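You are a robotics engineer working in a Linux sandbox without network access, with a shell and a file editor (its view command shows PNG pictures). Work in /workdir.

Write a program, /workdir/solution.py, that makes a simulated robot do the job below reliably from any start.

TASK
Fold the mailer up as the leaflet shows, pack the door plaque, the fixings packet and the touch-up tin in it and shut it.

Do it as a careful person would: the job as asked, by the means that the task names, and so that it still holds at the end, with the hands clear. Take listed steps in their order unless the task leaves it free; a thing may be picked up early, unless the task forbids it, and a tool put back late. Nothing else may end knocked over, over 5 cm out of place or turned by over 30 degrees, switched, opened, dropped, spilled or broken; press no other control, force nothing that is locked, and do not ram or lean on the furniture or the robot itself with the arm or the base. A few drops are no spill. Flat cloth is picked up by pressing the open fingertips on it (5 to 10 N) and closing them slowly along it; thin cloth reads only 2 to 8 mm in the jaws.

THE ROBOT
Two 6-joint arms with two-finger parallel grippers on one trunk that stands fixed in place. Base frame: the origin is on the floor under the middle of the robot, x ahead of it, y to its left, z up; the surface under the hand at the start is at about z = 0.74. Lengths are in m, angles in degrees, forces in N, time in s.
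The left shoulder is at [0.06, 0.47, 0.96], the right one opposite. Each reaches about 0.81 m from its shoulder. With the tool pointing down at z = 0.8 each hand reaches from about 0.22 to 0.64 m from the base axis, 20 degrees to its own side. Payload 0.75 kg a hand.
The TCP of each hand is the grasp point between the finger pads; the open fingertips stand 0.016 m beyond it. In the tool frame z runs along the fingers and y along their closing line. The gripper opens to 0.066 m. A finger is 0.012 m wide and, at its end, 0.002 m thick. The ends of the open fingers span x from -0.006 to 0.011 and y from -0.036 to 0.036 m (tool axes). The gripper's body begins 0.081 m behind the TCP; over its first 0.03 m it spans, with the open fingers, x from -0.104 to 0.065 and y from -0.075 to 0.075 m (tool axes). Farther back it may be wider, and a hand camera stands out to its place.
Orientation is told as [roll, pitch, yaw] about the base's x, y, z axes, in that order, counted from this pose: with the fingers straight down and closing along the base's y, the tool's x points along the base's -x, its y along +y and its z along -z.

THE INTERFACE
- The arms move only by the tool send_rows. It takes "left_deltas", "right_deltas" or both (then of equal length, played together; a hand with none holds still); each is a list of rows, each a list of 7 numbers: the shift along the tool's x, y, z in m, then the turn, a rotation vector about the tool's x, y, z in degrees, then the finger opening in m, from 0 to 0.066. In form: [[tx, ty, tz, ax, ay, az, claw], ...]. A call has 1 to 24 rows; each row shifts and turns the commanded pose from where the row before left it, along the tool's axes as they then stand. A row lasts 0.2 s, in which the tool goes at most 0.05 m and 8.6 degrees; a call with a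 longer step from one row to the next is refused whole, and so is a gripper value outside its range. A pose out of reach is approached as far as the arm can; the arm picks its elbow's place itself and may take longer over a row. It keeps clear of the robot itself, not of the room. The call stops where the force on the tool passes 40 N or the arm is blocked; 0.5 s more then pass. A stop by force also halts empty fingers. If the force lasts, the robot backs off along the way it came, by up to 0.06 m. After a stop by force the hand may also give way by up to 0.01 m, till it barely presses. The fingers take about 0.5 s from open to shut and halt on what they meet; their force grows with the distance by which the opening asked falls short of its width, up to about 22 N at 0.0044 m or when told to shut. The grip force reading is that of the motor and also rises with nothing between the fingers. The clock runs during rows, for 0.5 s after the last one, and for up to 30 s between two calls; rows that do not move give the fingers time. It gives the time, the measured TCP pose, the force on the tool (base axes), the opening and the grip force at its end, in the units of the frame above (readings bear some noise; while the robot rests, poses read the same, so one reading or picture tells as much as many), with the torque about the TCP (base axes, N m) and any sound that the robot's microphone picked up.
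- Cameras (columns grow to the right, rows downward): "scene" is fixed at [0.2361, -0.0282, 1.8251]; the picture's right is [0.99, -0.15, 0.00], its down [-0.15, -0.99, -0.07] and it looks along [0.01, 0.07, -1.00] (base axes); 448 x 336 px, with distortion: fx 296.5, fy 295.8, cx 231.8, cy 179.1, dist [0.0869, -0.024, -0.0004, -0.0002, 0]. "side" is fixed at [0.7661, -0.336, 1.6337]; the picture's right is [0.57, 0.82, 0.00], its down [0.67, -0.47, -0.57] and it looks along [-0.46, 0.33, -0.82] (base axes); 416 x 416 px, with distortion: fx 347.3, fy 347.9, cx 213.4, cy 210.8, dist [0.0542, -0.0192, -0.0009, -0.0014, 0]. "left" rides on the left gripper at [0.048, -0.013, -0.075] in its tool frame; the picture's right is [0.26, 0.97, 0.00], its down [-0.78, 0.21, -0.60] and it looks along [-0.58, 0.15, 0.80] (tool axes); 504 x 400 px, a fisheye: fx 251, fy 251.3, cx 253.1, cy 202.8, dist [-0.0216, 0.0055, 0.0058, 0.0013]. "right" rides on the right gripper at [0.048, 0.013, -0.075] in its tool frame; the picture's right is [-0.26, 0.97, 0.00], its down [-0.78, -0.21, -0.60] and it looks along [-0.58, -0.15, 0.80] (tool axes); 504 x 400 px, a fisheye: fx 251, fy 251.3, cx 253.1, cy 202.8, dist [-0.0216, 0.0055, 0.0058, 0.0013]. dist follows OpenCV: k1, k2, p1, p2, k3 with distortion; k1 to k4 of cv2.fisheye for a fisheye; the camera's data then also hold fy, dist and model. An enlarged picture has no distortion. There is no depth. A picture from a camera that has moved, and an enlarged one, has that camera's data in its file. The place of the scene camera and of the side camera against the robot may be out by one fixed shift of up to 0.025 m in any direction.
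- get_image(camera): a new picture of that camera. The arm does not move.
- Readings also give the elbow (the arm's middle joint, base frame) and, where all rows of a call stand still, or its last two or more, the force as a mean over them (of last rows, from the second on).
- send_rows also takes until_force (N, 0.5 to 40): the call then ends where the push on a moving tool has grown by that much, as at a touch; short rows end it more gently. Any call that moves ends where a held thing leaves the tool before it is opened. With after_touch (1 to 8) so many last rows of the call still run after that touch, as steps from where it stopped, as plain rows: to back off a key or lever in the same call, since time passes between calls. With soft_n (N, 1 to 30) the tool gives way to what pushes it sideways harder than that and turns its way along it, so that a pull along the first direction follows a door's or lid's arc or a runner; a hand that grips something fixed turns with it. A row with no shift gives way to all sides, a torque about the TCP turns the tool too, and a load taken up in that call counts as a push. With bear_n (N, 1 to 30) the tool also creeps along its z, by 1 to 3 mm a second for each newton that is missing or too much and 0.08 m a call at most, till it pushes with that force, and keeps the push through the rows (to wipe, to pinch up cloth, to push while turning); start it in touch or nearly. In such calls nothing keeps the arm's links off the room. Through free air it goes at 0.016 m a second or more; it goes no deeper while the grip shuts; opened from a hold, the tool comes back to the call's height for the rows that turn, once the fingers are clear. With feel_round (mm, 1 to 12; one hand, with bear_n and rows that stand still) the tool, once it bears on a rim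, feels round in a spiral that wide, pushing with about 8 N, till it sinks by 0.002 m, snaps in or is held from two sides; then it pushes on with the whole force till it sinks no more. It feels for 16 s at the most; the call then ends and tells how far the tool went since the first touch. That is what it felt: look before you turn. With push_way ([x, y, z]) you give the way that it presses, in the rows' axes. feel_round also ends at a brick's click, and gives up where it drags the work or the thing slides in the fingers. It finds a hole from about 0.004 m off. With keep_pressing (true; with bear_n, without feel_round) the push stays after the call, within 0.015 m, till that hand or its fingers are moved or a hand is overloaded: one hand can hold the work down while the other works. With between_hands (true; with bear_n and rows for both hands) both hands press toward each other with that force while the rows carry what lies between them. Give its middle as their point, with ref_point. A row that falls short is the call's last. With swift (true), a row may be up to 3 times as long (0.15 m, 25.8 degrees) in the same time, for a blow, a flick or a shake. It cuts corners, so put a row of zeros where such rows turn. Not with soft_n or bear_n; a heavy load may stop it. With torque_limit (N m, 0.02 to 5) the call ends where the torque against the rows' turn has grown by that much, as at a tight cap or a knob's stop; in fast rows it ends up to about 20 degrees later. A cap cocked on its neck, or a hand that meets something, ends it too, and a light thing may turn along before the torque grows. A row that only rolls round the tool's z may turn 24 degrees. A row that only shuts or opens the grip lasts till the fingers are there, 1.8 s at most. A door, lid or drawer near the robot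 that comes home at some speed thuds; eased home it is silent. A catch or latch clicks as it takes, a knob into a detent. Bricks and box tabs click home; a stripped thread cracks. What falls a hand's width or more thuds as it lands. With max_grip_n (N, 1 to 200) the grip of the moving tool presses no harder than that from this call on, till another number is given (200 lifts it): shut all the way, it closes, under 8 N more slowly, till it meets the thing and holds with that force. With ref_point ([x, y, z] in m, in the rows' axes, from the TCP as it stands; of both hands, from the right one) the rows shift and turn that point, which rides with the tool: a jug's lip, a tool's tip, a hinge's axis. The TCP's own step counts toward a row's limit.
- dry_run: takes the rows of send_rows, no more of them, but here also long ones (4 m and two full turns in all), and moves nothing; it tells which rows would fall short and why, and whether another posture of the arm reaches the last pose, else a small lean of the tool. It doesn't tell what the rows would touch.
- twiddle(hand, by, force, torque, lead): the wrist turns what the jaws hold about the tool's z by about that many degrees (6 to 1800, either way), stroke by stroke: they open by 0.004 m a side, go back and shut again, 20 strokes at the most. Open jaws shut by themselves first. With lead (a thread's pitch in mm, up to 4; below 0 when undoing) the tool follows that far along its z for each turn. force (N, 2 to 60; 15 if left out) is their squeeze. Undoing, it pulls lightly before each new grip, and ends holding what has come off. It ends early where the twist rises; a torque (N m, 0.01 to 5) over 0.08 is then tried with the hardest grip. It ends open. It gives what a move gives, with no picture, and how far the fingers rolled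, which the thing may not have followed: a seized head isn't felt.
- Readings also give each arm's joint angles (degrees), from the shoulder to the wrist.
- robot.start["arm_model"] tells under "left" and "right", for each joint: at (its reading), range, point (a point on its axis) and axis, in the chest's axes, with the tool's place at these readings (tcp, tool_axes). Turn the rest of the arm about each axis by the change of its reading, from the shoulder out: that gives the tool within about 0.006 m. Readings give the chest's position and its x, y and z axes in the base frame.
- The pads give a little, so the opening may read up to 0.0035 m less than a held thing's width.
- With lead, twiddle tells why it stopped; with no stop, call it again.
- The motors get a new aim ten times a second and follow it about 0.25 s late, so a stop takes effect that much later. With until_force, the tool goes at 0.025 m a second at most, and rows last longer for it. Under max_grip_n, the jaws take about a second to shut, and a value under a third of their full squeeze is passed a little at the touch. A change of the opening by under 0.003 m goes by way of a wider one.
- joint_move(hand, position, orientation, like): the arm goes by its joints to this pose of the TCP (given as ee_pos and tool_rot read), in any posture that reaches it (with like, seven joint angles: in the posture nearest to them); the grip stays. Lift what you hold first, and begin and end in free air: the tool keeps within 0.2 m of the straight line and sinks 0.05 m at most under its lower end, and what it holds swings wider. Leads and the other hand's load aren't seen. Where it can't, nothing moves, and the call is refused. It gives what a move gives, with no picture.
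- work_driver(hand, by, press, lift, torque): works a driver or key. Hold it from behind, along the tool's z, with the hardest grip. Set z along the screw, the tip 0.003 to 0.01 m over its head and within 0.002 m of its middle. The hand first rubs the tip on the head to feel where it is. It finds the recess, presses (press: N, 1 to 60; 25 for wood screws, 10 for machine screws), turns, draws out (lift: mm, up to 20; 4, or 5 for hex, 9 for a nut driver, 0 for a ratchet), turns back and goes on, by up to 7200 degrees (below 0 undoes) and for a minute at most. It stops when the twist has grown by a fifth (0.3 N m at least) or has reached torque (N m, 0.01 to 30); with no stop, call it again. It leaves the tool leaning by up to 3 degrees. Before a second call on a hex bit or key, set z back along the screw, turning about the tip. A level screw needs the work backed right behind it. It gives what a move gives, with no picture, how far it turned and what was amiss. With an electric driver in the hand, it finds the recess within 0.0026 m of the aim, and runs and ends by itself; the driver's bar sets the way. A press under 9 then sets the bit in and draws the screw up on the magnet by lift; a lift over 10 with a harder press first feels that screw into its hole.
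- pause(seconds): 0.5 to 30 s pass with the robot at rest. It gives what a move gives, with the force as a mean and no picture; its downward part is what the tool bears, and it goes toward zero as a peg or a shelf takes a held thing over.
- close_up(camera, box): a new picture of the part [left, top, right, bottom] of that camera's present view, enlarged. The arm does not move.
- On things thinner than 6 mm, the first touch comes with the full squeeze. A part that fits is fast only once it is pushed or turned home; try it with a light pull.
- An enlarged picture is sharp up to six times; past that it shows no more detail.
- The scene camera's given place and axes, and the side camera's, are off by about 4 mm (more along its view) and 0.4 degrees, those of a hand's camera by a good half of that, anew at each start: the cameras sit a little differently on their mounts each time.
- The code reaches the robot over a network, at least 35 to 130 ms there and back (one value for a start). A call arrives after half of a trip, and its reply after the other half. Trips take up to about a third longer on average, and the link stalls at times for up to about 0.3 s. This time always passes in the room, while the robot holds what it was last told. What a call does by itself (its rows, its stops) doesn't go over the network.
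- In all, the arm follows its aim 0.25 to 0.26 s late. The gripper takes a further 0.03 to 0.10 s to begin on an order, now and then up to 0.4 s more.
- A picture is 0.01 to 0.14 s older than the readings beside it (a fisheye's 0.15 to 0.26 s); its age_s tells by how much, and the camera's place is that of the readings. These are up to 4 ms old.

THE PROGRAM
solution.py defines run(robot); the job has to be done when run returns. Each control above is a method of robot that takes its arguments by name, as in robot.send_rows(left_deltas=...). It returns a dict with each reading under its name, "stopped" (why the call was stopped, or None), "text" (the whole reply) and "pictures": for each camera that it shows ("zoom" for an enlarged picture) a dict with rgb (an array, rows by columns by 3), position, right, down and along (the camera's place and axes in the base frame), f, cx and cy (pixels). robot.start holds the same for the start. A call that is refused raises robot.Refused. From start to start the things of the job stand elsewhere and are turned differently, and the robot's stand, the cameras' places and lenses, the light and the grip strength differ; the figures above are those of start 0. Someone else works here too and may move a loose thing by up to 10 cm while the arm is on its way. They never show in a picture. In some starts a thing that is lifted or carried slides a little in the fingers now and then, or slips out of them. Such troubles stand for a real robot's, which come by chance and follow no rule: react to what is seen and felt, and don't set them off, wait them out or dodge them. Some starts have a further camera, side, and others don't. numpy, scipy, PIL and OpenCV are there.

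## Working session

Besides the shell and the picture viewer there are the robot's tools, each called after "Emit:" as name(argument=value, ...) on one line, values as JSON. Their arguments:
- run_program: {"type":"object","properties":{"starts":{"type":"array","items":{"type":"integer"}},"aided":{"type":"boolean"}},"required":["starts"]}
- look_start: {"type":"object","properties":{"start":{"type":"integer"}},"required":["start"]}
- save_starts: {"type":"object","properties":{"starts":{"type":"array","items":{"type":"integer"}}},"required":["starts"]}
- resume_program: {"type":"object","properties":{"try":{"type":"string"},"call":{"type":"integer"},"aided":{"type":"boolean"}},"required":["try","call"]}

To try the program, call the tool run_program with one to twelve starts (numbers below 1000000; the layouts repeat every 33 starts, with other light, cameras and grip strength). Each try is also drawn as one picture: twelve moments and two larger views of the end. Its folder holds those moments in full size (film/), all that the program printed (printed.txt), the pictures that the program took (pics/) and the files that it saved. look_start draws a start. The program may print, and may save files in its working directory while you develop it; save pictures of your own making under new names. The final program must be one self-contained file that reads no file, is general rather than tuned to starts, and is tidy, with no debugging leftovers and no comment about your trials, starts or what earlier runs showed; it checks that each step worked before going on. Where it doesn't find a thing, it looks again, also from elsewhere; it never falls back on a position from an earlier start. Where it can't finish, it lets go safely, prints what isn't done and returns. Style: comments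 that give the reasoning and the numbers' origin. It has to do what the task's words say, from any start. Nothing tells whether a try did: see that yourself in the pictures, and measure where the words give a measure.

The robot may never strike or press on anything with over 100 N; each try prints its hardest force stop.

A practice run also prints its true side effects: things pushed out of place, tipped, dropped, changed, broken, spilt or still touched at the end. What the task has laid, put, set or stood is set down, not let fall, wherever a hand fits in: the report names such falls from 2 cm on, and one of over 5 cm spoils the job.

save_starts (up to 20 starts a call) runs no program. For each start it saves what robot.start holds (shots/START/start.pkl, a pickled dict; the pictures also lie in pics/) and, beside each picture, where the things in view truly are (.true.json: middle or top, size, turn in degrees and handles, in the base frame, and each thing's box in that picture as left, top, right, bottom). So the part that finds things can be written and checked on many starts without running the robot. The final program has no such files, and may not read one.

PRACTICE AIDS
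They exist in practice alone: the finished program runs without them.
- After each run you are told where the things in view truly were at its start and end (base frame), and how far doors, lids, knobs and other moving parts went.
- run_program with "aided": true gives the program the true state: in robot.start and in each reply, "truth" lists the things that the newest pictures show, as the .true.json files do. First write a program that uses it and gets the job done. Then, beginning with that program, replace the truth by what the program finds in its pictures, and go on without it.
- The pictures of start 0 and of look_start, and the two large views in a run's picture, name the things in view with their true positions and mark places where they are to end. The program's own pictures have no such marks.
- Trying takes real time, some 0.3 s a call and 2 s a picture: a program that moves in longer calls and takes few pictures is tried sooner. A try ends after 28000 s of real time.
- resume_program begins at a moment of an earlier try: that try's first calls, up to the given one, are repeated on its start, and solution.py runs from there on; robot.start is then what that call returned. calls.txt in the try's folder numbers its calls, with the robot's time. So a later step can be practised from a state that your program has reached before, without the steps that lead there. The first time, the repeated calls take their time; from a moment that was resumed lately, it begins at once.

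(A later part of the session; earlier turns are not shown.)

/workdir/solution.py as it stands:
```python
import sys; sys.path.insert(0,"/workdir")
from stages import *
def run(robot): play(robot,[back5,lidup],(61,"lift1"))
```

```bash
cd /workdir; ls; cat tools/sol.sh; wc -l *.py; cat core.py
```

```text
__pycache__
cache
chk.py
core.py
dev.py
dry.py
har.py
lib0.py
pics
runs
shots
solution.py
stages.py
start0
tools
view
vis.py
vis2.py
#!/bin/bash
# usage: sol.sh "a,b,c" [run ck]
R=""; [ -n "$2" ] && R=",($2,\"$3\")"
printf 'import sys; sys.path.insert(0,"/workdir")\nfrom stages import *\ndef run(robot): play(robot,[%s]%s)\n' "$1" "$R" > /workdir/solution.py
cd /workdir && python3 -c "import solution"
  135 chk.py
  295 core.py
   86 dev.py
   34 dry.py
   83 har.py
   81 lib0.py
    3 solution.py
  212 stages.py
  110 vis.py
   58 vis2.py
 1097 total
import numpy as np
import cv2
from scipy.optimize import least_squares
from scipy.spatial.transform import Rotation

HANDS = ("left", "right")
TABLE = 0.74
R_DOWN = np.diag([-1.0, 1.0, -1.0])
TIP = np.array([0.003, 0.0, 0.0163])
MAX_OPEN = 0.066
JOINTS = [0, 1, 3, 4, 5, 6]
LAG = np.radians([[-0.15, -1.85, -0.3, -0.1, -0.3, -0.3], [0.15, 0.25, 0.65, 0.3, 0.1, 0.1]])


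STIFFNESS = np.array([140, 170, 250, 70, 100, 30.0])


def rot(v):
    return cv2.Rodrigues(np.asarray(v, float))[0]


def rotvec(R):
    return Rotation.from_matrix(R).as_rotvec()


def unit(v):
    v = np.asarray(v, float)
    return v / np.linalg.norm(v)


def frame(z, y):
    z = unit(z)
    y = unit(np.asarray(y, float) - z * np.dot(y, z))
    return np.stack([np.cross(y, z), y, z], 1)


def project(c, P):
    P = np.atleast_2d(P) - c["position"]
    x, y, z = P @ c["right"], P @ c["down"], P @ c["along"]
    if c.get("model") == "fisheye":
        r = np.hypot(x, y) + 1e-12
        th = np.minimum(np.arctan2(r, z), 1.5)
        k = c["dist"]
        d = th * (1 + k[0] * th**2 + k[1] * th**4 + k[2] * th**6 + k[3] * th**8)
        u, v = d * x / r, d * y / r
    else:
        z = np.maximum(z, 1e-3)
        u, v = x / z, y / z
        if c.get("model") == "radial":
            k1, k2, p1, p2, k3 = c["dist"]
            r2 = np.minimum(u * u + v * v, 1.5)
            s = 1 + k1 * r2 + k2 * r2**2 + k3 * r2**3
            u, v = (u * s + 2 * p1 * u * v + p2 * (r2 + 2 * u * u),
                    v * s + p1 * (r2 + 2 * v * v) + 2 * p2 * u * v)
    return np.stack([c["f"] * u + c["cx"], c.get("fy", c["f"]) * v + c["cy"]], 1)


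def carried(c, R, t):
    """The camera after the rigid motion x -> R x + t."""
    d = dict(c, position=R @ c["position"] + t)
    for k in ("right", "down", "along"):
        d[k] = R @ c[k]
    return d


def nudged(c, x, about):
    R = rot(x[:3])
    return carried(c, R, about - R @ about + x[3:])


class Arm:
    """th: 6 joint offsets, 3 base shift, 2 base tilt, 6 camera mount"""
    PRIOR = np.r_[[0.03, 0.02, 0.02, 0.07, 0.07, 0.05], [0.01] * 3, [0.002] * 2, [0.003] * 3, [0.0025] * 3]

    def __init__(self, name, start):
        m = start["arm_model"][name]
        self.name = name
        chest, axes = np.array(start["chest position"]), np.array(start["chest axes"]).T
        self.at = np.radians(m["at"])[JOINTS]
        self.limits = np.radians(m["range"])[JOINTS]
        self.axes = [axes @ unit(m["axis"][j]) for j in JOINTS]
        self.points = [chest + axes @ m["point"][j] for j in JOINTS]
        self.tcp = chest + axes @ m["tcp"]
        self.tool = Rotation.from_matrix(axes @ np.array(m["tool_axes"]).T).as_matrix()
        self.th = np.zeros(17)
        self.read(start)
        self.aim = self.pose_read
        self.goal_q = self.q.copy()
        self.side = np.zeros(6)
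        self.push = np.zeros(3)
        self.bend = np.zeros(6)
        self.lag = LAG.copy()
        self.grip = min(self.opening, MAX_OPEN)

    def fk(self, q):
        R, t, A, O = np.eye(3), np.zeros(3), [], []
        for a, o, d in zip(self.axes, self.points, q - self.at):
            a, o = R @ a, R @ o + t
            Q = rot(a * d)
            R, t = Q @ R, Q @ (t - o) + o
            A.append(a)
            O.append(o)
        p = R @ self.tcp + t
        return p, R @ self.tool, np.vstack([np.transpose(A), np.cross(A, p - np.array(O)).T])

    def true(self, q, th=None):
        th = self.th if th is None else th
        p, R, J = self.fk(q + th[:6])
        Q = rot([th[9], th[10], 0])
        return self.points[1] + Q @ (p - self.points[1]) + th[6:9], Q @ R, J

    def ik(self, p, R, q, model=None):
        for _ in range(40):
            p1, R1, J = (model or self.true)(q)
            e = np.r_[rotvec(R @ R1.T), p - p1]
            if np.abs(e).max() < 1e-5:
                return q
            dq = np.linalg.solve(J.T @ J + 1e-6 * np.eye(6), J.T @ e)
            q = q + dq * min(1, 0.3 / np.abs(dq).max())
        return None

    def posture(self, p, R):
        """The joint angles for a pose with the wrist bent the usual way, wherever the arm is now."""
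        for lean in ([0, 0], [0.8, -0.5], [-0.8, -0.5]):
            q = self.ik(p, R, self.at + [0, 0.3, 0, *lean, 0])
            if q is not None:
                if np.sin(q[4]) < 0:
                    q = q + [0, 0, 0, np.pi, -2 * q[4], np.pi]
                return (q + np.pi) % (2 * np.pi) - np.pi

    def read(self, r):
        n = self.name
        R = Rotation.from_euler("xyz", r[n + "_tool_rot"], degrees=True).as_matrix() @ R_DOWN
        self.pose_read = (np.array(r[n + "_ee_pos"]), R)
        q = np.radians(r[n + "_joint angles"])[JOINTS]
        fine = self.ik(*self.pose_read, q, self.fk)
        self.q = fine if fine is not None and np.abs(fine - q).max() < 0.01 else q
        self.opening = r[n + "_opening"]
        self.force = np.array(r[n + "_wrist_force"])

    @property
    def pose(self):
        return self.true(self.q)[:2]

    @property
    def goal(self):
        return self.true(self.goal_q)[:2]

    def in_tool(self, c):
        p, R = self.pose_read
        return carried(c, R.T, -R.T @ p)

    def camera(self, c_tool, q=None, th=None):
        th = self.th if th is None else th
        p, R, _ = self.true(self.q if q is None else q, th)
        return carried(nudged(c_tool, th[11:], c_tool["position"]), R, p)

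    def row(self, q, grip, push):
        _, R, J = self.fk(q)
        bend = J.T @ np.r_[np.cross(R @ TIP, push), push] / STIFFNESS
        self.side = np.clip(self.side + (q + bend - self.goal_q - self.bend) / np.radians(0.15), -1, 1)
        self.goal_q, self.grip, self.push, self.bend = q, grip, push, bend
        lag = self.lag[0] + (self.lag[1] - self.lag[0]) * (self.side + 1) / 2
        lag[1] *= np.hypot(*(self.aim[0] - self.points[1])[:2]) / 0.5
        p, R, _ = self.fk(q + bend + lag)
        p0, R0 = self.aim
        self.aim = (p, R)
        return [*map(float, R0.T @ (p - p0)), *map(float, np.degrees(rotvec(R0.T @ R))), float(grip)]

    def learn(self, joints, gain):
        for j in np.flatnonzero(joints & (np.abs(self.side) > 0.99)):
            k = int(self.side[j] > 0)
            self.lag[k, j] += gain * np.clip(self.goal_q[j] - self.q[j], -0.015, 0.015)
        self.lag = np.clip(self.lag, LAG - 0.025, LAG + 0.025)
        self.lag[1] = np.maximum(self.lag[1], self.lag[0] + 0.4 * (LAG[1] - LAG[0]))

    def resync(self):
        self.aim = self.pose_read
        self.goal_q = self.q.copy()
        self.side, self.push, self.bend = np.zeros(6), np.zeros(3), np.zeros(6)


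class Trouble(Exception):
    pass


class Body:
    def __init__(self, robot):
        self.robot = robot
        self.reply = robot.start
        self.arm = {h: Arm(h, robot.start) for h in HANDS}
        self.sounds = []

    def take(self, r):
        self.reply = r
        for a in self.arm.values():
            a.read(r)
        return r

    def jump(self, hand, p, R):
        a = self.arm[hand]
        q = a.ik(np.asarray(p, float), R, a.goal_q)
        p, R, _ = a.fk(q)
        rpy = Rotation.from_matrix(R @ R_DOWN).as_euler("xyz", degrees=True)
        like = np.insert(np.degrees(q), 2, 0)
        self.take(self.robot.joint_move(hand=hand, position=p.tolist(), orientation=rpy.tolist(), like=like.tolist()))
        a.aim, a.goal_q = (p, R), q
        a.side[:] = 0

    def move(self, step=0.025, turn=6.5, **ways):
        """ways: hand -> list of (p, R, opening); the hands pass their n-th waypoints together."""
        opts = {k: ways.pop(k) for k in list(ways) if k not in HANDS}
        ways = {h: w for h, w in ways.items() if w}
        state = {h: (*self.arm[h].goal, self.arm[h].grip, self.arm[h].push, self.arm[h].goal_q) for h in ways}
        plan = {h: [] for h in ways}
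        for i in range(max(map(len, ways.values()))):
            legs, n = {}, 1
            for h, w in ways.items():
                p, R, g, F, _ = state[h]
                p2, R2, g2, F2 = (*w[i], np.zeros(3))[:4] if i < len(w) and w[i] is not None else (p, R, g, F)
                legs[h] = (p2 - p, rotvec(R.T @ R2), g if g2 is None else g2, F2 - F)
                n = max(n, np.linalg.norm(legs[h][0]) / step, np.degrees(np.linalg.norm(legs[h][1])) / turn, np.linalg.norm(F2 - F) / 3)
            n = int(np.ceil(n - 1e-3))
            for h, (dp, dr, g, dF) in legs.items():
                p, R, _, F, q = state[h]
                a = self.arm[h]
                for k in range(1, n + 1):
                    q = a.ik(p + dp * k / n, R @ rot(dr * k / n), q)
                    if q is None or np.any(q < a.limits[:, 0]) or np.any(q > a.limits[:, 1]):
                        raise Trouble(f"the {h} hand cannot reach {np.round(p + dp * k / n, 3)} {q if q is None else np.degrees(q).round()}")
                    plan[h].append((q, g, F + dF * k / n))
                state[h] = (p + dp, R @ rot(dr), g, F + dF, q)
        return self.send(plan, **opts)

    def travel(self, **ways):
        """Like move, but evenly in the joints, so that the wrist unwinds on the way."""
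        plan = {h: [] for h in ways}
        now = {h: (self.arm[h].goal_q, self.arm[h].grip) for h in ways}
        for i in range(max(map(len, ways.values()))):
            to = dict(now)
            for h, w in ways.items():
                if i < len(w):
                    q, a = self.arm[h].posture(*w[i][:2]), self.arm[h]
                    if q is None or np.any(q < a.limits[:, 0]) or np.any(q > a.limits[:, 1]):
                        raise Trouble(f"the {h} hand cannot reach {np.round(w[i][0], 3)} {q if q is None else np.degrees(q).round()}")
                    to[h] = (q, now[h][1] if w[i][2] is None else w[i][2])
            n = 1 + int(max(np.max(np.degrees(np.abs(to[h][0] - now[h][0])) / [4, 4, 5, 8, 7, 8]) for h in ways))
            for h in ways:
                plan[h] += [(now[h][0] + (to[h][0] - now[h][0]) * (k + 1) / n, to[h][1], np.zeros(3)) for k in range(n)]
            now = to
        return self.send(plan)

    def send(self, plan, free=False, **opts):
        before = {h: self.arm[h].q for h in plan}
        rows = {h: [] for h in plan}
        for steps in zip(*plan.values()):
            new = [np.array(self.arm[h].row(*x)) for h, x in zip(plan, steps)]
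            n = int(1 + max(max(np.linalg.norm(d[:3]) / 0.048, np.linalg.norm(d[3:6]) / 8.4) for d in new))
            for h, d in zip(plan, new):
                rows[h] += [[*(d[:3] @ rot(np.radians(d[3:6]) * k / n) / n).tolist(), *(d[3:6] / n).tolist(), float(d[6])] for k in range(n)]
        for k in range(0, max(map(len, rows.values())), 24):
            r = self.take(self.robot.send_rows(**{h + "_deltas": rows[h][k:k + 24] for h in rows}, **opts))
            extra = [l for l in r["text"].split("\n") if not l.startswith(("time", "left_", "right_", "chest", "stops so far")) and "joints allow" not in l]
            stopped = r["stopped"] or "out of reach" in r["text"]
            if extra:
                print("   >>", r["time"], extra)
            if stopped:
                break
        if stopped:
            for a in self.arm.values():
                a.resync()
        elif free:
            for h in plan:
                a = self.arm[h]
                last = plan[h][-1][0] - (plan[h][-2][0] if len(plan[h]) > 1 else before[h])
                a.learn((np.abs(a.q - before[h]) > np.radians(0.3)) & (np.abs(last) > np.radians(0.1)), 0.4)
        return not stopped

    def error(self, hand):
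        a = self.arm[hand]
        return a.pose[0] - a.goal[0]

    def settle(self, *hands, tol=0.0008, tries=4):
        for _ in range(tries):
            todo = [h for h in hands if np.linalg.norm(self.error(h)) > tol]
            if not todo:
                return True
            for h in todo:
                a = self.arm[h]
                e = a.goal_q - a.q
                off = np.abs(e) > np.radians([0.05, 0.05, 0.08, 0.15, 0.12, 0.3])
                a.learn(off & (e * a.side > 0), 0.9)
                a.side = np.where(off, np.sign(e), a.side)
            self.send({h: [(self.arm[h].goal_q, self.arm[h].grip, self.arm[h].push)] * 2 for h in todo})
        return False
```

```bash
cd /workdir; cat stages.py
```

```text
from har import *
u=unit([.348,.937,0]); E=np.array([112,205.9,0])
def place(s): goto(s,Box(.30,-.025,np.radians(-110)))
def P(s,th,d,l=15,N=0,up=0,z=None,t=-1):
    Q=RX(th); p=Q@(E+u*d-[0,54,-t])+[0,54,1.5]
    if z is not None: p[2]=z
    return s.box.pose(p,tilt(l,69.6),-u,.04,-1,-N*Q@u+up*Q[:,2])
def H1(s,h,F=0): return s.box.pose((54,38,h),tilt(30,215),[-.6,.8,0],F=(0,0,-F))
def hold1(s):
    B=s.B
    B.move(left=[H1(s,60),H1(s,30)],right=[P(s,0,8,5,z=60),P(s,0,8,5,z=30)],free=True); see(s)
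    B.move(left=[H1(s,12)],right=[P(s,0,8,5,z=12)],free=True); B.settle('left','right'); B.move(left=[H1(s,6),H1(s,6,14),None],step=.003); st(s,'held',force=True); s.h=H1(s,6,14); fix(s)
K=('back','lid','wingR','earBR','front')
def back1(s):
    B=s.B; p=lambda tag:st(s,tag,K,f=(None,-1)); N,l=12,5
    B.move(right=[P(s,0,5,l,z=4),P(s,0,4,l,z=0),P(s,0,4,l,z=0,up=-3),None,P(s,0,-1,l,z=0,N=N,up=-2),None,P(s,0,-1,l,z=0,N=N,up=-6),None],step=.004); p('dig')
    B.move(right=[P(s,t,-1,l+t/2,N=N,up=1+t/20) for t in(0,3,6,9,12,15,18,21,24,27)]+[None]*5); p('up')
    B.move(right=[P(s,t,-1,l+t/2,N=N*t/27) for t in(22,17,12,8)]+[P(s,7,8,10)]); p('let go')
def back2(s):
    B=s.B; p=lambda tag:st(s,tag,K,f=(None,-1))
    B.move(right=[P(s,0,10,35,z=8),P(s,0,6,35,z=1),P(s,0,6,35,z=1,up=-3),None,P(s,0,-7,35,z=1,up=-2,N=2),None],step=.006); p('under')
    A=lambda t,most=0:P(s,t,-7,38,t=-3,up=torque(t,most,.4)/.145)
    B.move(right=[A(t) for t in range(4,31,4)]); p(30)
    B.move(right=[A(t) for t in range(34,71,4)]+[None]*10); p(70)
    B.move(right=[A(t,70) for t in range(66,33,-4)]+[P(s,33,25,38,t=-8)]); p('rest')
    B.move(left=[H1(s,6),H1(s,60),s.box.pose((-110,0,90),tilt(15,180),[-1,0,0])],right=[P(s,40,50,30),s.box.pose((170,100,150),tilt(15,0),[-1,0,0]),s.box.pose((110,0,90),tilt(15,0),[-1,0,0])]); fix(s)
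def out(s): goto(s,Box(.43,-.03,np.radians(-118)))
def H2(s,h,F=0): return s.box.pose((42,-40,h),*ori(42,272,55),F=(0,0,-F))
def FK(s,th,X=76,r=58,t=-1.5,load=0,m=45,g=None,off=None,k=.48,alpha=None):
    al,o,G=[np.interp(th,[15,28,40,50,65,85,100,120,140],v) for v in([26,28,30,31,31,30,29,28,26],[25,20,10,3,-5,-14,-20,-26,-33],[.036]*5+[.042,.046,.044,.033])]
    return notch(s.box,th,X,r,alpha or al,o if off is None else off,G if g is None else g,t,m,.3*(th>60),k,load=load)
def H3(s,h,F=0): return s.box.pose((-25,-88,h),*ori(33,285,90),F=(0,0,-F))
def lift0(s):
    B=s.B; p=lambda tag:st(s,tag,K,f=(None,1)); r0=angs(s)['back']; A=lambda *a,**k:FK(s,*a,**k); ex(s)
    B.move(left=[H3(s,60),H3(s,30)],right=[A(r0,150,85,40),A(r0,125,80,-6)],free=True); see(s)
    B.move(left=[H3(s,14)],right=[A(r0,112,76,-9)],free=True); B.settle('left','right'); B.move(left=[H3(s,7),H3(s,7,14),None],step=.003); fix(s); p('held')
    B.move(right=[A(r0,76,57,-9),None],step=.008); p('in'); ex(s,'back','earBR','wingR')
    def L(ph,t=-1.5):
        q=A(ph+28+ph/10,t=t,g=.036); a=np.radians(ph); return (q[0]+s.box.R@[0,.108*(np.cos(a)-1),.108*np.sin(a)],*q[1:3])
    B.move(right=[L(0,-4)]+[L(a) for a in range(5,41,5)]); p(40); ex(s,*s.skip,nose=85,front=85,back=36)
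    B.move(right=[L(a) for a in range(45,86,5)]+[None]*8); p(85); shot(s,(0,-40,80),90); ex(s,*s.skip,nose=50,front=50,back=30)
    B.move(right=[L(a) for a in range(80,49,-5)]); p(50); ex(s,*s.skip,'front','floor')
    B.move(left=[H3(s,7),H3(s,30),s.box.pose((-25,-140,90),*ori(33,285,90))],step=.015); p('off'); ex(s,*s.skip[:3],nose=0,front=44)
    B.move(right=[L(a) for a in range(45,-1,-5)]+[L(0,-8)]); see(s); p('down'); fix(s)
def back3(s):
    B=s.B; p=lambda tag:st(s,tag,K,f=(None,1)); r0=angs(s)['back']; A=lambda *a,**k:FK(s,*a,**k)
    B.move(left=[H2(s,100),H2(s,60),H2(s,30)],right=[A(r0,t=-9)],free=True); ex(s,*s.skip,front=33)
    B.move(left=[H2(s,14)],free=True); B.move(left=[H2(s,7),H2(s,7,14),None],step=.003); see(s); fix(s); p('held'); ex(s,'back','earBR','wingR',back=70,lid=0)
    B.move(right=[A(t,t=np.interp(t,[r0,50],[-9,-1.5]),load=1) for t in np.linspace(r0,70,10)[1:]]); p(70); ex(s,'back','earBR','wingR',back=122,lid=-5)
    B.move(right=[A(t,load=1) for t in np.linspace(75,122,9)]); p(122); ex(s,'back','earBR','wingR',back=140,lid=-20)
    B.move(right=[A(t,load=1.1) for t in(127,132,137,141,144,146)]+[None]*12); p(146); shot(s,(0,-20,60),80); ex(s,'back','earBR','wingR',back=76,lid=0)
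    B.move(right=[A(t,m=140,load=1) for t in np.linspace(135,80,10)]+[A(78,t=-16,g=.04),A(78,160,105,t=-16,g=.04)])
    B.move(left=[H2(s,7),H2(s,40),s.box.pose((-20,-110,90),*ori(33,272,88))]); see(s); p('rest'); fix(s)
def grip0(s):
    B=s.B; h,X='left',-50; mv=lambda W,**k:B.move(**{h:W},**k); A=lambda *a,**k:G(s,*a,X=X,h=h,**k); th=angs(s)['front']; p=lambda tag:st(s,tag,KF,f=(0,0),force=True); ex(s)
    def O(th,r,g,t=1.5,back=0):
        q=FR(s,th,r,34,GMU,g=.003,X=X,t=t-3); return (q[0]+q[1]@[0,SG[h]*(g-.003)/2,-back],q[1],g)
    mv([O(th,36,.03,5,.06),O(th,36,.03,5,.04)],free=True); ex(s,'front'); p('before')
    mv([O(th,36,.03,4),None],step=.012); p('round')
    mv([O(th,36,.018),O(th+6,35,.012),O(50,34,.008),O(55,33,.004),A(56,0,lead=0,mu=GMU),None,None]); p('pinched'); print(B.arm[h].opening)
    mv([A(t,d,mu=m) for t,d,m in((63,4,0),(70,6,5),(78,8,12),(86,12,20),(86,16,25))]+[None]); ex(s,'front',front=86); see(s); p('upright'); s.hold=(h,X); fix(s)
def carry(s,to):
    h,X=s.hold; b=s.box; W=[G(s,84,3,X=X,h=h)]; n=int(max(np.linalg.norm(to.o-b.o)/.01,abs(to.yaw-b.yaw)/.05))+1
    for t in np.arange(1,n+1)/n: s.box=Box(*(b.o+(to.o-b.o)*t)[:2],b.yaw+(to.yaw-b.yaw)*t); W.append(G(s,84,2,X=X,h=h))
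    s.B.move(**{h:W+[G(s,86,16,X=X,h=h),None]}); see(s); st(s,'carried'); fix(s)
def turn1(s): carry(s,Box(.42,-.03,np.radians(-94)))
GMU=-5
def FR(s,th,r,l,mu=15,g=.066,N=0,up=0,z=None,t=-1.5,X=-25,h='left'):
    Q=rot([np.radians(l),0,0])@rot([0,SG[h]*np.radians(mu),0]); p=arc((X,-54),(0,-1),th,r,t)
    if z is not None: p[2]=z
    a=np.radians(th); return s.box.pose(p,Q@[0,0,-1],Q@[0,-SG[h],0],g,SG[h],np.array([0,N*np.cos(a)+up*np.sin(a),up*np.cos(a)-N*np.sin(a)]))
KF=('front','back','lid','earFL','earFR','outerL')
def tilt1(s):
    B=s.B; p=lambda tag:st(s,tag,KF,f=(-1,1)); A=lambda *a,**k:FK(s,*a,alpha=45,**k)
    ex(s,'back','lid','earBR','wingR',back=86)
    B.move(right=[A(86,72,52,g=g,off=o) for g,o in((.036,-8),(.028,-4),(.02,-2),(.012,-2),(.004,-2))]+[(*A(86,72,52,g=.003,off=-2)[:2],0),None,None]); p('pinched'); print(B.arm['right'].opening)
    B.move(left=[FR(s,0,80,22,z=100),FR(s,0,75,20,z=40)],right=[None,(*A(64,72,52,g=.003,off=0)[:2],0)]); see(s); p('tilted')
    ex(s,'back','lid','earBR','wingR','front')
    B.move(left=[FR(s,0,72,18,z=8),FR(s,0,47,25,z=6),None],step=.012); p('under')
    B.move(right=[A(73,72,52,g=.003,off=-2),A(73,72,52,t=-12,g=.024,off=-2),None,A(73,140,95,t=-12,g=.024,off=-2)],step=.015); see(s); p('let go')
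def H4(s,h,F=0): return s.box.pose((-22+.8*max(h-14,0),-28,h),*ori(43,12,15),F=(0,0,-F))
def front2(s):
    B=s.B; p=lambda tag:st(s,tag,KF,f=(-1,0),force=True); ex(s,'front',back=75)
    B.move(right=[s.box.pose((175,60,120),*ori(45,10,60)),s.box.pose((110,-20,120),*ori(40,-5,0)),H4(s,70),H4(s,28)],free=True); see(s); p('above')
    B.move(right=[H4(s,7),H4(s,7,12),None],step=.006); p('held'); ex(s,'front',back=83,front=55)
    def C(t,r,l,g=.066,load=1): f=load*torque(t,0,.48)/.065; return FR(s,t,r,l,g=g,up=f,N=.3*f,t=-4*(t<50)-1.5)
    B.move(left=[C(t,48,l) for t,l in((15,26),(22,27),(30,28),(38,28),(46,28),(52,28),(58,27))]+[C(60,r,26) for r in(42,36,30)]); p('raised')
    B.move(left=[C(60,30,27,g) for g in(.056,.046,.036,.026,.016,.006)]+[(*C(60,30,27,.003)[:2],0),None,None]); p('pinched'); print(B.arm['left'].opening)
    B.move(right=[H4(s,7),H4(s,70),s.box.pose((150,-20,110),*ori(40,-5,0))]); p('off'); ex(s,'front',front=90)
    B.move(left=[G(s,t,d) for t,d in((63,2),(70,3),(78,6),(86,10),(86,16))]+[None]); see(s); p('upright')
def G(s,th,down=8,X=-25,h='left',lead=4,g=None,r=33,mu=None,lift=0):
    mu=25 if mu is None else mu
    p=FR(s,th,r,90-th-lead,mu,g=g or .003,X=X,h=h,t=-(g or .003)*500); d=s.box.R@[0,108-np.sqrt(108**2-lift**2),lift]/1000
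    return (p[0]+d,p[1],g or 0,np.array([0,0,-down]))
def EAR(s,h,sy,th,e1,r,e3,g,F=(0,0)):
    """inner finger's tip in the wall's frame (e1 from the ear's hinge)"""
    sx=SG[h]; a=np.radians(th); E1=np.array([sx,0,0.]); E2=np.array([0,sy*np.cos(a),np.sin(a)]); E3=np.array([0,-sy*np.sin(a),np.cos(a)])
    al,o=np.radians([29,-5] if sy>0 else [40,-9]); ax=(E1*np.cos(al)+E2*np.sin(al))*np.cos(o)-E3*np.sin(o); f=sx*sy
    return s.box.pose(np.array([sx*89.9,sy*54,1.5])+e1*E1+r*E2+e3*E3,-ax,f*E3,g,f,F[0]*E1+F[1]*E3)
def ear(s,h,sy,th,end=156):
    B=s.B; n='ear'+'FB'[sy>0]+h[0].upper(); w=('front','back')[sy>0]; fs=[None,None]; fs[h=='right']=SG[h]*sy
    p=lambda tag:st(s,tag,(n,w,'lid','wing'+n[-1]),f=(0,fs[1]) if h=='right' else (fs[0],0)); rho,r=39,30; mv=lambda W,**k:B.move(**{h:W},**k)
    def C(ph,load=1,g=None):
        a=np.radians(ph); f=load*torque(ph,0,.16)/.039*np.interp(ph,[100,130],[1,0]); rho=np.interp(ph,[100,140],[39,28]); e1=rho*np.cos(a)+1.5*np.sin(a); e3=rho*np.sin(a)-1.5*np.cos(a)
        return EAR(s,h,sy,th,e1,r,e3,g or np.interp(ph,[100,135],[.056,(e3+2)/1000]),F=(-f*np.sin(a),f*np.cos(a)))
    ex(s); mv([EAR(s,h,sy,th,95,70,-10,.04),EAR(s,h,sy,th,70,45,-26,.04)],free=True); mv([EAR(s,h,sy,th,rho+3,r,-24,.04)],free=True); p('behind'); ex(s,n)
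    for b in(0,60): mv([C(a) for a in range(b+10,b+61,10)]); p(b+60)
    mv([C(a) for a in(130,140,150,end)]+[None]*2); p('shut'); print(B.arm[h].opening)
    B.take(B.robot.pause(seconds=2)); p('held')
    mv([C(a,0) for a in(150,135,120,105,90)]+[EAR(s,h,sy,th,35,r+15,rho,.05),EAR(s,h,sy,th,80,75,20,.05)]); ex(s,**{n:90}); see(s); p('rest')
def earFR(s): fix(s); s.B.travel(right=[s.box.pose((200,0,150),*ori(30,10,90),.04),PARK(s,'right')]); ear(s,'right',-1,85)
def earBR(s): fix(s); ear(s,'right',1,77)
def earFL(s): fix(s); ear(s,'left',-1,85)
def earBL(s): fix(s); ear(s,'left',1,77)
def PARK(s,h): return s.box.pose((SG[h]*175,-40,110),*ori(40,90-SG[h]*95,0),.04)
def ungrip(s,h,X):
    B=s.B; ex(s,'front'); mv=lambda W,**k:B.move(**{h:W},**k); A=lambda *a,**k:G(s,*a,X=X,h=h,**k)
    mv([A(80,6),A(70,0,lead=2),A(55,0,lead=0),A(55,0,lead=0,g=.03),None,A(55,0,lead=0,g=.03,r=85),PARK(s,h)]); ex(s,front=52); see(s); fix(s); st(s,'let go')
def grip(s,h,X):
    B=s.B; mv=lambda W,**k:B.move(**{h:W},**k); A=lambda *a,**k:G(s,*a,X=X,h=h,**k); th=56
    mv([A(th,0,lead=0,g=.046,r=110),A(th,0,lead=0,g=.046,r=80)],free=True); ex(s,'front'); mv([A(th,0,lead=0,g=.046),None,A(th,0,lead=0),None,None,None],step=.015); st(s,'pinched')
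    mv([A(t,d) for t,d in((63,2),(70,3),(78,6),(86,10),(86,16))]+[None]); ex(s,front=86); see(s); st(s,'upright',force=True); fix(s); s.hold=(h,X)
def swap1(s): fix(s); s.B.move(right=[PARK(s,'right')]); ungrip(s,'left',-14); grip(s,'right',58)
def chain(o,t,i,c):
    """point on the outside of the inner wall, c from its hinge; direction along it; force that holds the chain so"""
    a=np.radians(np.cumsum([o,t,i])); D=np.stack([np.cos(a),np.sin(a)],1); H=np.array([93.3,1.5]); I=H+65*D[0]+6.9*D[1]; p=I+c*D[2]+1.5*np.array([D[2,1],-D[2,0]])
    arm=lambda v:[-v[1]/1000,v[0]/1000]
    F=np.linalg.lstsq([arm(p-H),arm(p-I)],[torque(o,0,.29),torque(i,0,.27)],rcond=.15)[0]
    return p,D[2],F
def SW(s,h,tip,lean,g,F=(0,0),Y=-28,fwd=0):
    """leading (inner) finger"""
    sx=SG[h]; Q=rot([0,sx*np.radians(lean),0])@rot([np.radians(fwd),0,0])
    return s.box.pose((sx*tip[0],Y,tip[1]),Q@[0,0,-1],Q@[-1,0,0],g,sx,(sx*F[0],0,F[1]))
def side1(s,h):
    B=s.B; n=h[0].upper(); o,X=s.hold; keys=('outer'+n,'top'+n,'inner'+n,'earF'+n,'earB'+n,'back','front'); fs=(SG[h],0) if h=='left' else (0,SG[h]); p=lambda tag:st(s,tag,keys,f=fs)
    A=lambda *a,**k:G(s,*a,X=X,h=o,**k); skip=('front','outer'+n,'top'+n,'inner'+n); ex(s,*skip)
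    B.move(**{o:[A(84,3),A(76,0,lift=15),A(66,0,lift=45),None],h:[SW(s,h,(230,110),40,0),SW(s,h,(245,50),44,0),SW(s,h,(243,8),46,0),None]},free=True); see(s); p('lifted'); shot(s,(SG[h]*120,0,30),80)
    B.move(**{h:[SW(s,h,(220,5),46,0),None]},step=.008); p('under')
    def C(o_,ti,lean,g=0,load=1,c=33,**k):
        Phi=o_+ti; e,d,F=chain(o_,ti/2,ti/2,65); fl=np.radians(90-(lean-26))
        if Phi<np.degrees(fl): tip=e-(65-c)*np.array([np.cos(fl),np.sin(fl)])-[1,0]
        else: tip,d,F=chain(o_,ti/2,ti/2,c)
        return SW(s,h,tip,lean,g,load*F,**k)
    B.move(**{o:[A(76,0,lift=20),A(84,4),A(88,16),None],h:[SW(s,h,(218,7),46,0),C(14,8,46),None,None]}); p('lowered')
    mv=lambda W,**k:B.move(**{h:W},**k)
    mv([C(22,10,46),C(30,14,46),C(38,18,46),C(46,24,46)]); p('70')
    mv([C(54,30,46,.01),C(62,38,46,.025),C(69,46,45,.04,Y=-26),C(75,55,42,.05,fwd=4,Y=-24)]); p('130')
    mv([C(81,65,38,.052,fwd=8,Y=-22),C(86,76,32,.052,fwd=10,Y=-20),C(90,90,28,.05,fwd=12,Y=-20),None]); p('180'); shot(s,(SG[h]*80,0,50),60); snap(s)
    def E(ti,c,lean,over=0):
        tip,d,F=chain(90,ti/2,ti/2,c); return SW(s,h,tip,lean,(95.3-tip[0])/np.cos(np.radians(lean))/1000-over,(0,min(F[1],0)),Y=-20,fwd=12)
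    mv([E(105,35,22),E(120,37,16),E(135,39,10),None]); p('225')
    mv([E(147,41,6),E(158,42,3),E(168,42,0),None]); p('258'); shot(s,(SG[h]*80,0,50),60); snap(s)
    mv([E(175,42,0),(*E(180,42,0)[:2],0),None,None,None]); p('270'); print(B.arm[h].opening)
    mv([E(180,42,0,-.0),(*E(180,42,0)[:2],.035),None,SW(s,h,(72,90),5,.035,Y=-20,fwd=12),SW(s,h,(160,110),25,.035,Y=-30,fwd=12)]); see(s); p('free'); shot(s,(SG[h]*80,0,50),60)
def sideL(s): fix(s); side1(s,'left')
def sideR(s): fix(s); side1(s,'right')

def front1(s):
    B=s.B; p=lambda tag:st(s,tag,KF,f=(-1,0),force=True); ex(s,'back','earBR','wingR',back=77,front=0); X=-45; fix(s); A=lambda *a,**k:FK(s,*a,**k)
    def D(th,d,l,g=.04,N=0,**k):
        q=FR(s,th,64.7+d,l,mu=18,g=g,X=X,N=N,**k); return (*q[:3],q[3]+s.box.R@[N*.2,0,0])
    B.move(right=[A(78,160,105,t=-16,g=.04)],left=[H2(s,7),H2(s,40)]); ex(s,back=77)
    B.move(left=[s.box.pose((-20,-110,90),*ori(25,262,70)),D(0,8,5,z=60),D(0,8,5,z=30)],right=[s.box.pose((175,40,120),*ori(45,10,50)),s.box.pose((120,-28,100),*ori(43,12,15)),H4(s,60),H4(s,28)],free=True); see(s); fix(s); p('above')
    B.move(left=[D(0,8,5,z=12)],right=[H4(s,14)],free=True); B.settle('left','right'); B.move(right=[H4(s,7),H4(s,7,14),None],step=.003); p('held'); ex(s,'front',back=77); N=12
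    B.move(left=[D(0,5,5,z=4),D(0,4,5,z=0),D(0,4,5,z=0,up=-3),None,D(0,-1,5,z=0,N=N,up=-2),None,D(0,-1,5,z=0,N=N,up=-6),None],step=.004); p('dig')
    f=lambda t:torque(t,0,.48)/.065
    B.move(left=[D(t,-1,5+t/2,N=N,up=1+f(t),t=-1) for t in(0,3,6,9,12,15)]+[None]); p(15); ex(s,'front',back=77,front=55)
    B.move(left=[D(t,-1,l,N=n,up=f(t),t=-3) for t,l,n in((20,15,9),(25,17,7),(30,19,5),(36,21,3),(42,22,2),(48,23,1),(54,24,0),(60,24,0))]+[None]); p(60)
    B.move(left=[FR(s,62,r,24,mu=18,g=.03,X=X,up=f(60)*.5,N=f(60)*.0,t=-3) for r in(54,44,34)]); p('down')
    B.move(left=[FR(s,62,33,24,mu=18,g=g,X=X,up=f(60)) for g in(.02,.01)]+[G(s,62,0,X=X,lead=3,mu=18),None,None]); p('pinched'); print(B.arm['left'].opening)
    B.move(right=[H4(s,7),H4(s,30),H4(s,80),s.box.pose((170,-30,110),*ori(43,12,15))]); p('off'); ex(s,'front',front=86)
    B.move(left=[G(s,t,d,X=X,mu=17) for t,d in((67,3),(73,5),(80,8),(86,12),(86,16))]+[None]); see(s); p('upright'); s.hold=('left',X); fix(s)

HVO=[42,269,89]
def HV(s,h,F=0,Y=-29): return s.box.pose((38,Y,h),*ori(*HVO),F=(0,0,-F))
def lift1(s):
    B=s.B; p=lambda tag:st(s,tag,K,f=(0,1)); r0=angs(s)['back']; A=lambda *a,**k:FK(s,*a,**k); ex(s); top=85
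    B.move(left=[H3(s,60),H3(s,30)],right=[A(r0,150,85,40),A(r0,125,80,-6)],free=True); see(s)
    B.move(left=[H3(s,14)],right=[A(r0,112,76,-9)],free=True); B.settle('left','right'); B.move(left=[H3(s,7),H3(s,7,14),None],step=.003); fix(s); p('held')
    B.move(right=[A(r0,76,57,-9),None],step=.008); p('in'); ex(s,'back','earBR','wingR')
    def L(ph,th=None,g=.036,shut=False,**k):
        q=A(ph+28+ph/10 if th is None else th,g=g,**k); a=np.radians(ph); return (q[0]+s.box.R@[0,.108*(np.cos(a)-1),.108*np.sin(a)],q[1],0 if shut else g)
    B.move(right=[L(0,t=-4)]+[L(a) for a in range(5,41,5)]); p(40); ex(s,*s.skip,nose=top,front=top,back=36)
    B.move(right=[L(a) for a in range(45,top+1,5)]+[None]*8); p(top); ex(s,*s.skip,nose=50,front=50,back=30)
    B.move(right=[L(a) for a in range(top-5,49,-5)]); p(50)
    B.move(right=[L(50,g=g,off=o,X=x) for g,o,x in((.028,-8,74),(.02,-4,72),(.012,-2,72),(.004,-2,72))]+[L(50,g=.003,off=-2,X=72,shut=True),None,None]); p('pinched'); print(B.arm['right'].opening); ex(s,*s.skip,'front','floor')
    B.move(left=[H3(s,7),H3(s,30),s.box.pose((-25,-140,90),*ori(33,285,90))],step=.015); p('off'); ex(s,*s.skip[:3],nose=0,front=44,back=60)
    B.move(right=[L(a,64+a*.37,g=.003,off=-2,X=72,alpha=35,shut=True) for a in range(45,-1,-5)]+[None]); see(s); p('down'); fix(s); ex(s,*s.skip,front=38)
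    B.move(left=[HV(s,110),HV(s,60),HV(s,30)],free=True); B.move(left=[HV(s,14)],free=True); B.move(left=[HV(s,7),HV(s,7,16),None],step=.003); see(s); p('held'); fix(s)
def back4(s):
    B=s.B; p=lambda tag:st(s,tag,K,f=(0,1)); A=lambda *a,**k:FK(s,*a,**k); ex(s,'back','earBR','wingR',back=70,lid=0,front=38)
    B.move(right=[A(64,g=.02,off=-2,load=1),A(66,load=1),A(70,load=1)]); p(70); ex(s,*s.skip,back=122,lid=-10)
    B.move(right=[A(t,load=1) for t in np.linspace(75,122,9)]); p(122); ex(s,*s.skip,back=140,lid=-30)
    B.move(right=[A(t,load=1.15) for t in(127,132,137,141,144,146)]+[None]*12); p(146); shot(s,(0,-20,60),80); ex(s,*s.skip,back=76,lid=0)
    B.move(right=[A(t,m=140,load=1) for t in np.linspace(135,80,10)]+[A(78,t=-16,g=.04),A(78,160,105,t=-16,g=.04)])
    B.move(left=[HV(s,7),HV(s,60),HV(s,100,0,-80)]); see(s); p('rest'); fix(s)

def back5(s):
    B=s.B; p=lambda tag:st(s,tag,K,f=(0,1)); A=lambda *a,**k:FK(s,*a,**k); ex(s,'back','earBR','wingR',back=70,lid=0,front=38)
    B.move(right=[A(64,g=.02,off=-2,load=1),A(66,load=1),A(70,load=1)]); p(70); ex(s,*s.skip,back=122,lid=-10)
    B.move(right=[A(t,load=1) for t in np.linspace(75,122,9)]); p(122); ex(s,*s.skip,back=140,lid=-30)
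    B.move(right=[A(t,load=1.15) for t in(127,132,137,141,144,146)]+[None]*2); p(146)
    B.take(B.robot.pause(seconds=20)); see(s); p('held'); ex(s,*s.skip,back=76,lid=0)
    B.move(right=[A(t,m=140,load=1) for t in np.linspace(135,86,9)]+[A(84,t=-16,g=.04)])
    B.move(left=[HV(s,7),HV(s,60),s.box.pose((-30,-130,100),*ori(36,275,90))]); see(s); p('rest'); fix(s)
def lidup(s):
    B=s.B; p=lambda tag:st(s,tag,K,f=(0,1)); a=angs(s); w0,l0=a['back'],a['lid']; ex(s,'back','earBR','wingR','lid')
    def D(w,l,g,off=-2,X=72,c=20):
        q=FK(s,w+l,X,c,t=-max(g,.003)*500,g=max(g,.003),off=off,alpha=30); return (q[0]+s.box.R@RX(w)@[0,.065,0],q[1],g)
    B.move(right=[D(w0,l0,.036,-5),D(w0+2,l0+2,.02),D(w0+3,l0+3,.008),D(w0+4,l0+4,0),None,None]); p('pinched'); print(B.arm['right'].opening)
    B.move(right=[D(w,l,0) for w,l in zip(np.linspace(w0+4,94,6),np.linspace(l0+4,32,6))]+[None]*10); p('bent')
    B.move(right=[D(w,l,0) for w,l in((90,26),(86,21),(84,18))]+[D(82,17,.036),None,None,D(82,17,.036,X=170,c=50)]); see(s); p('rest'); fix(s)
```

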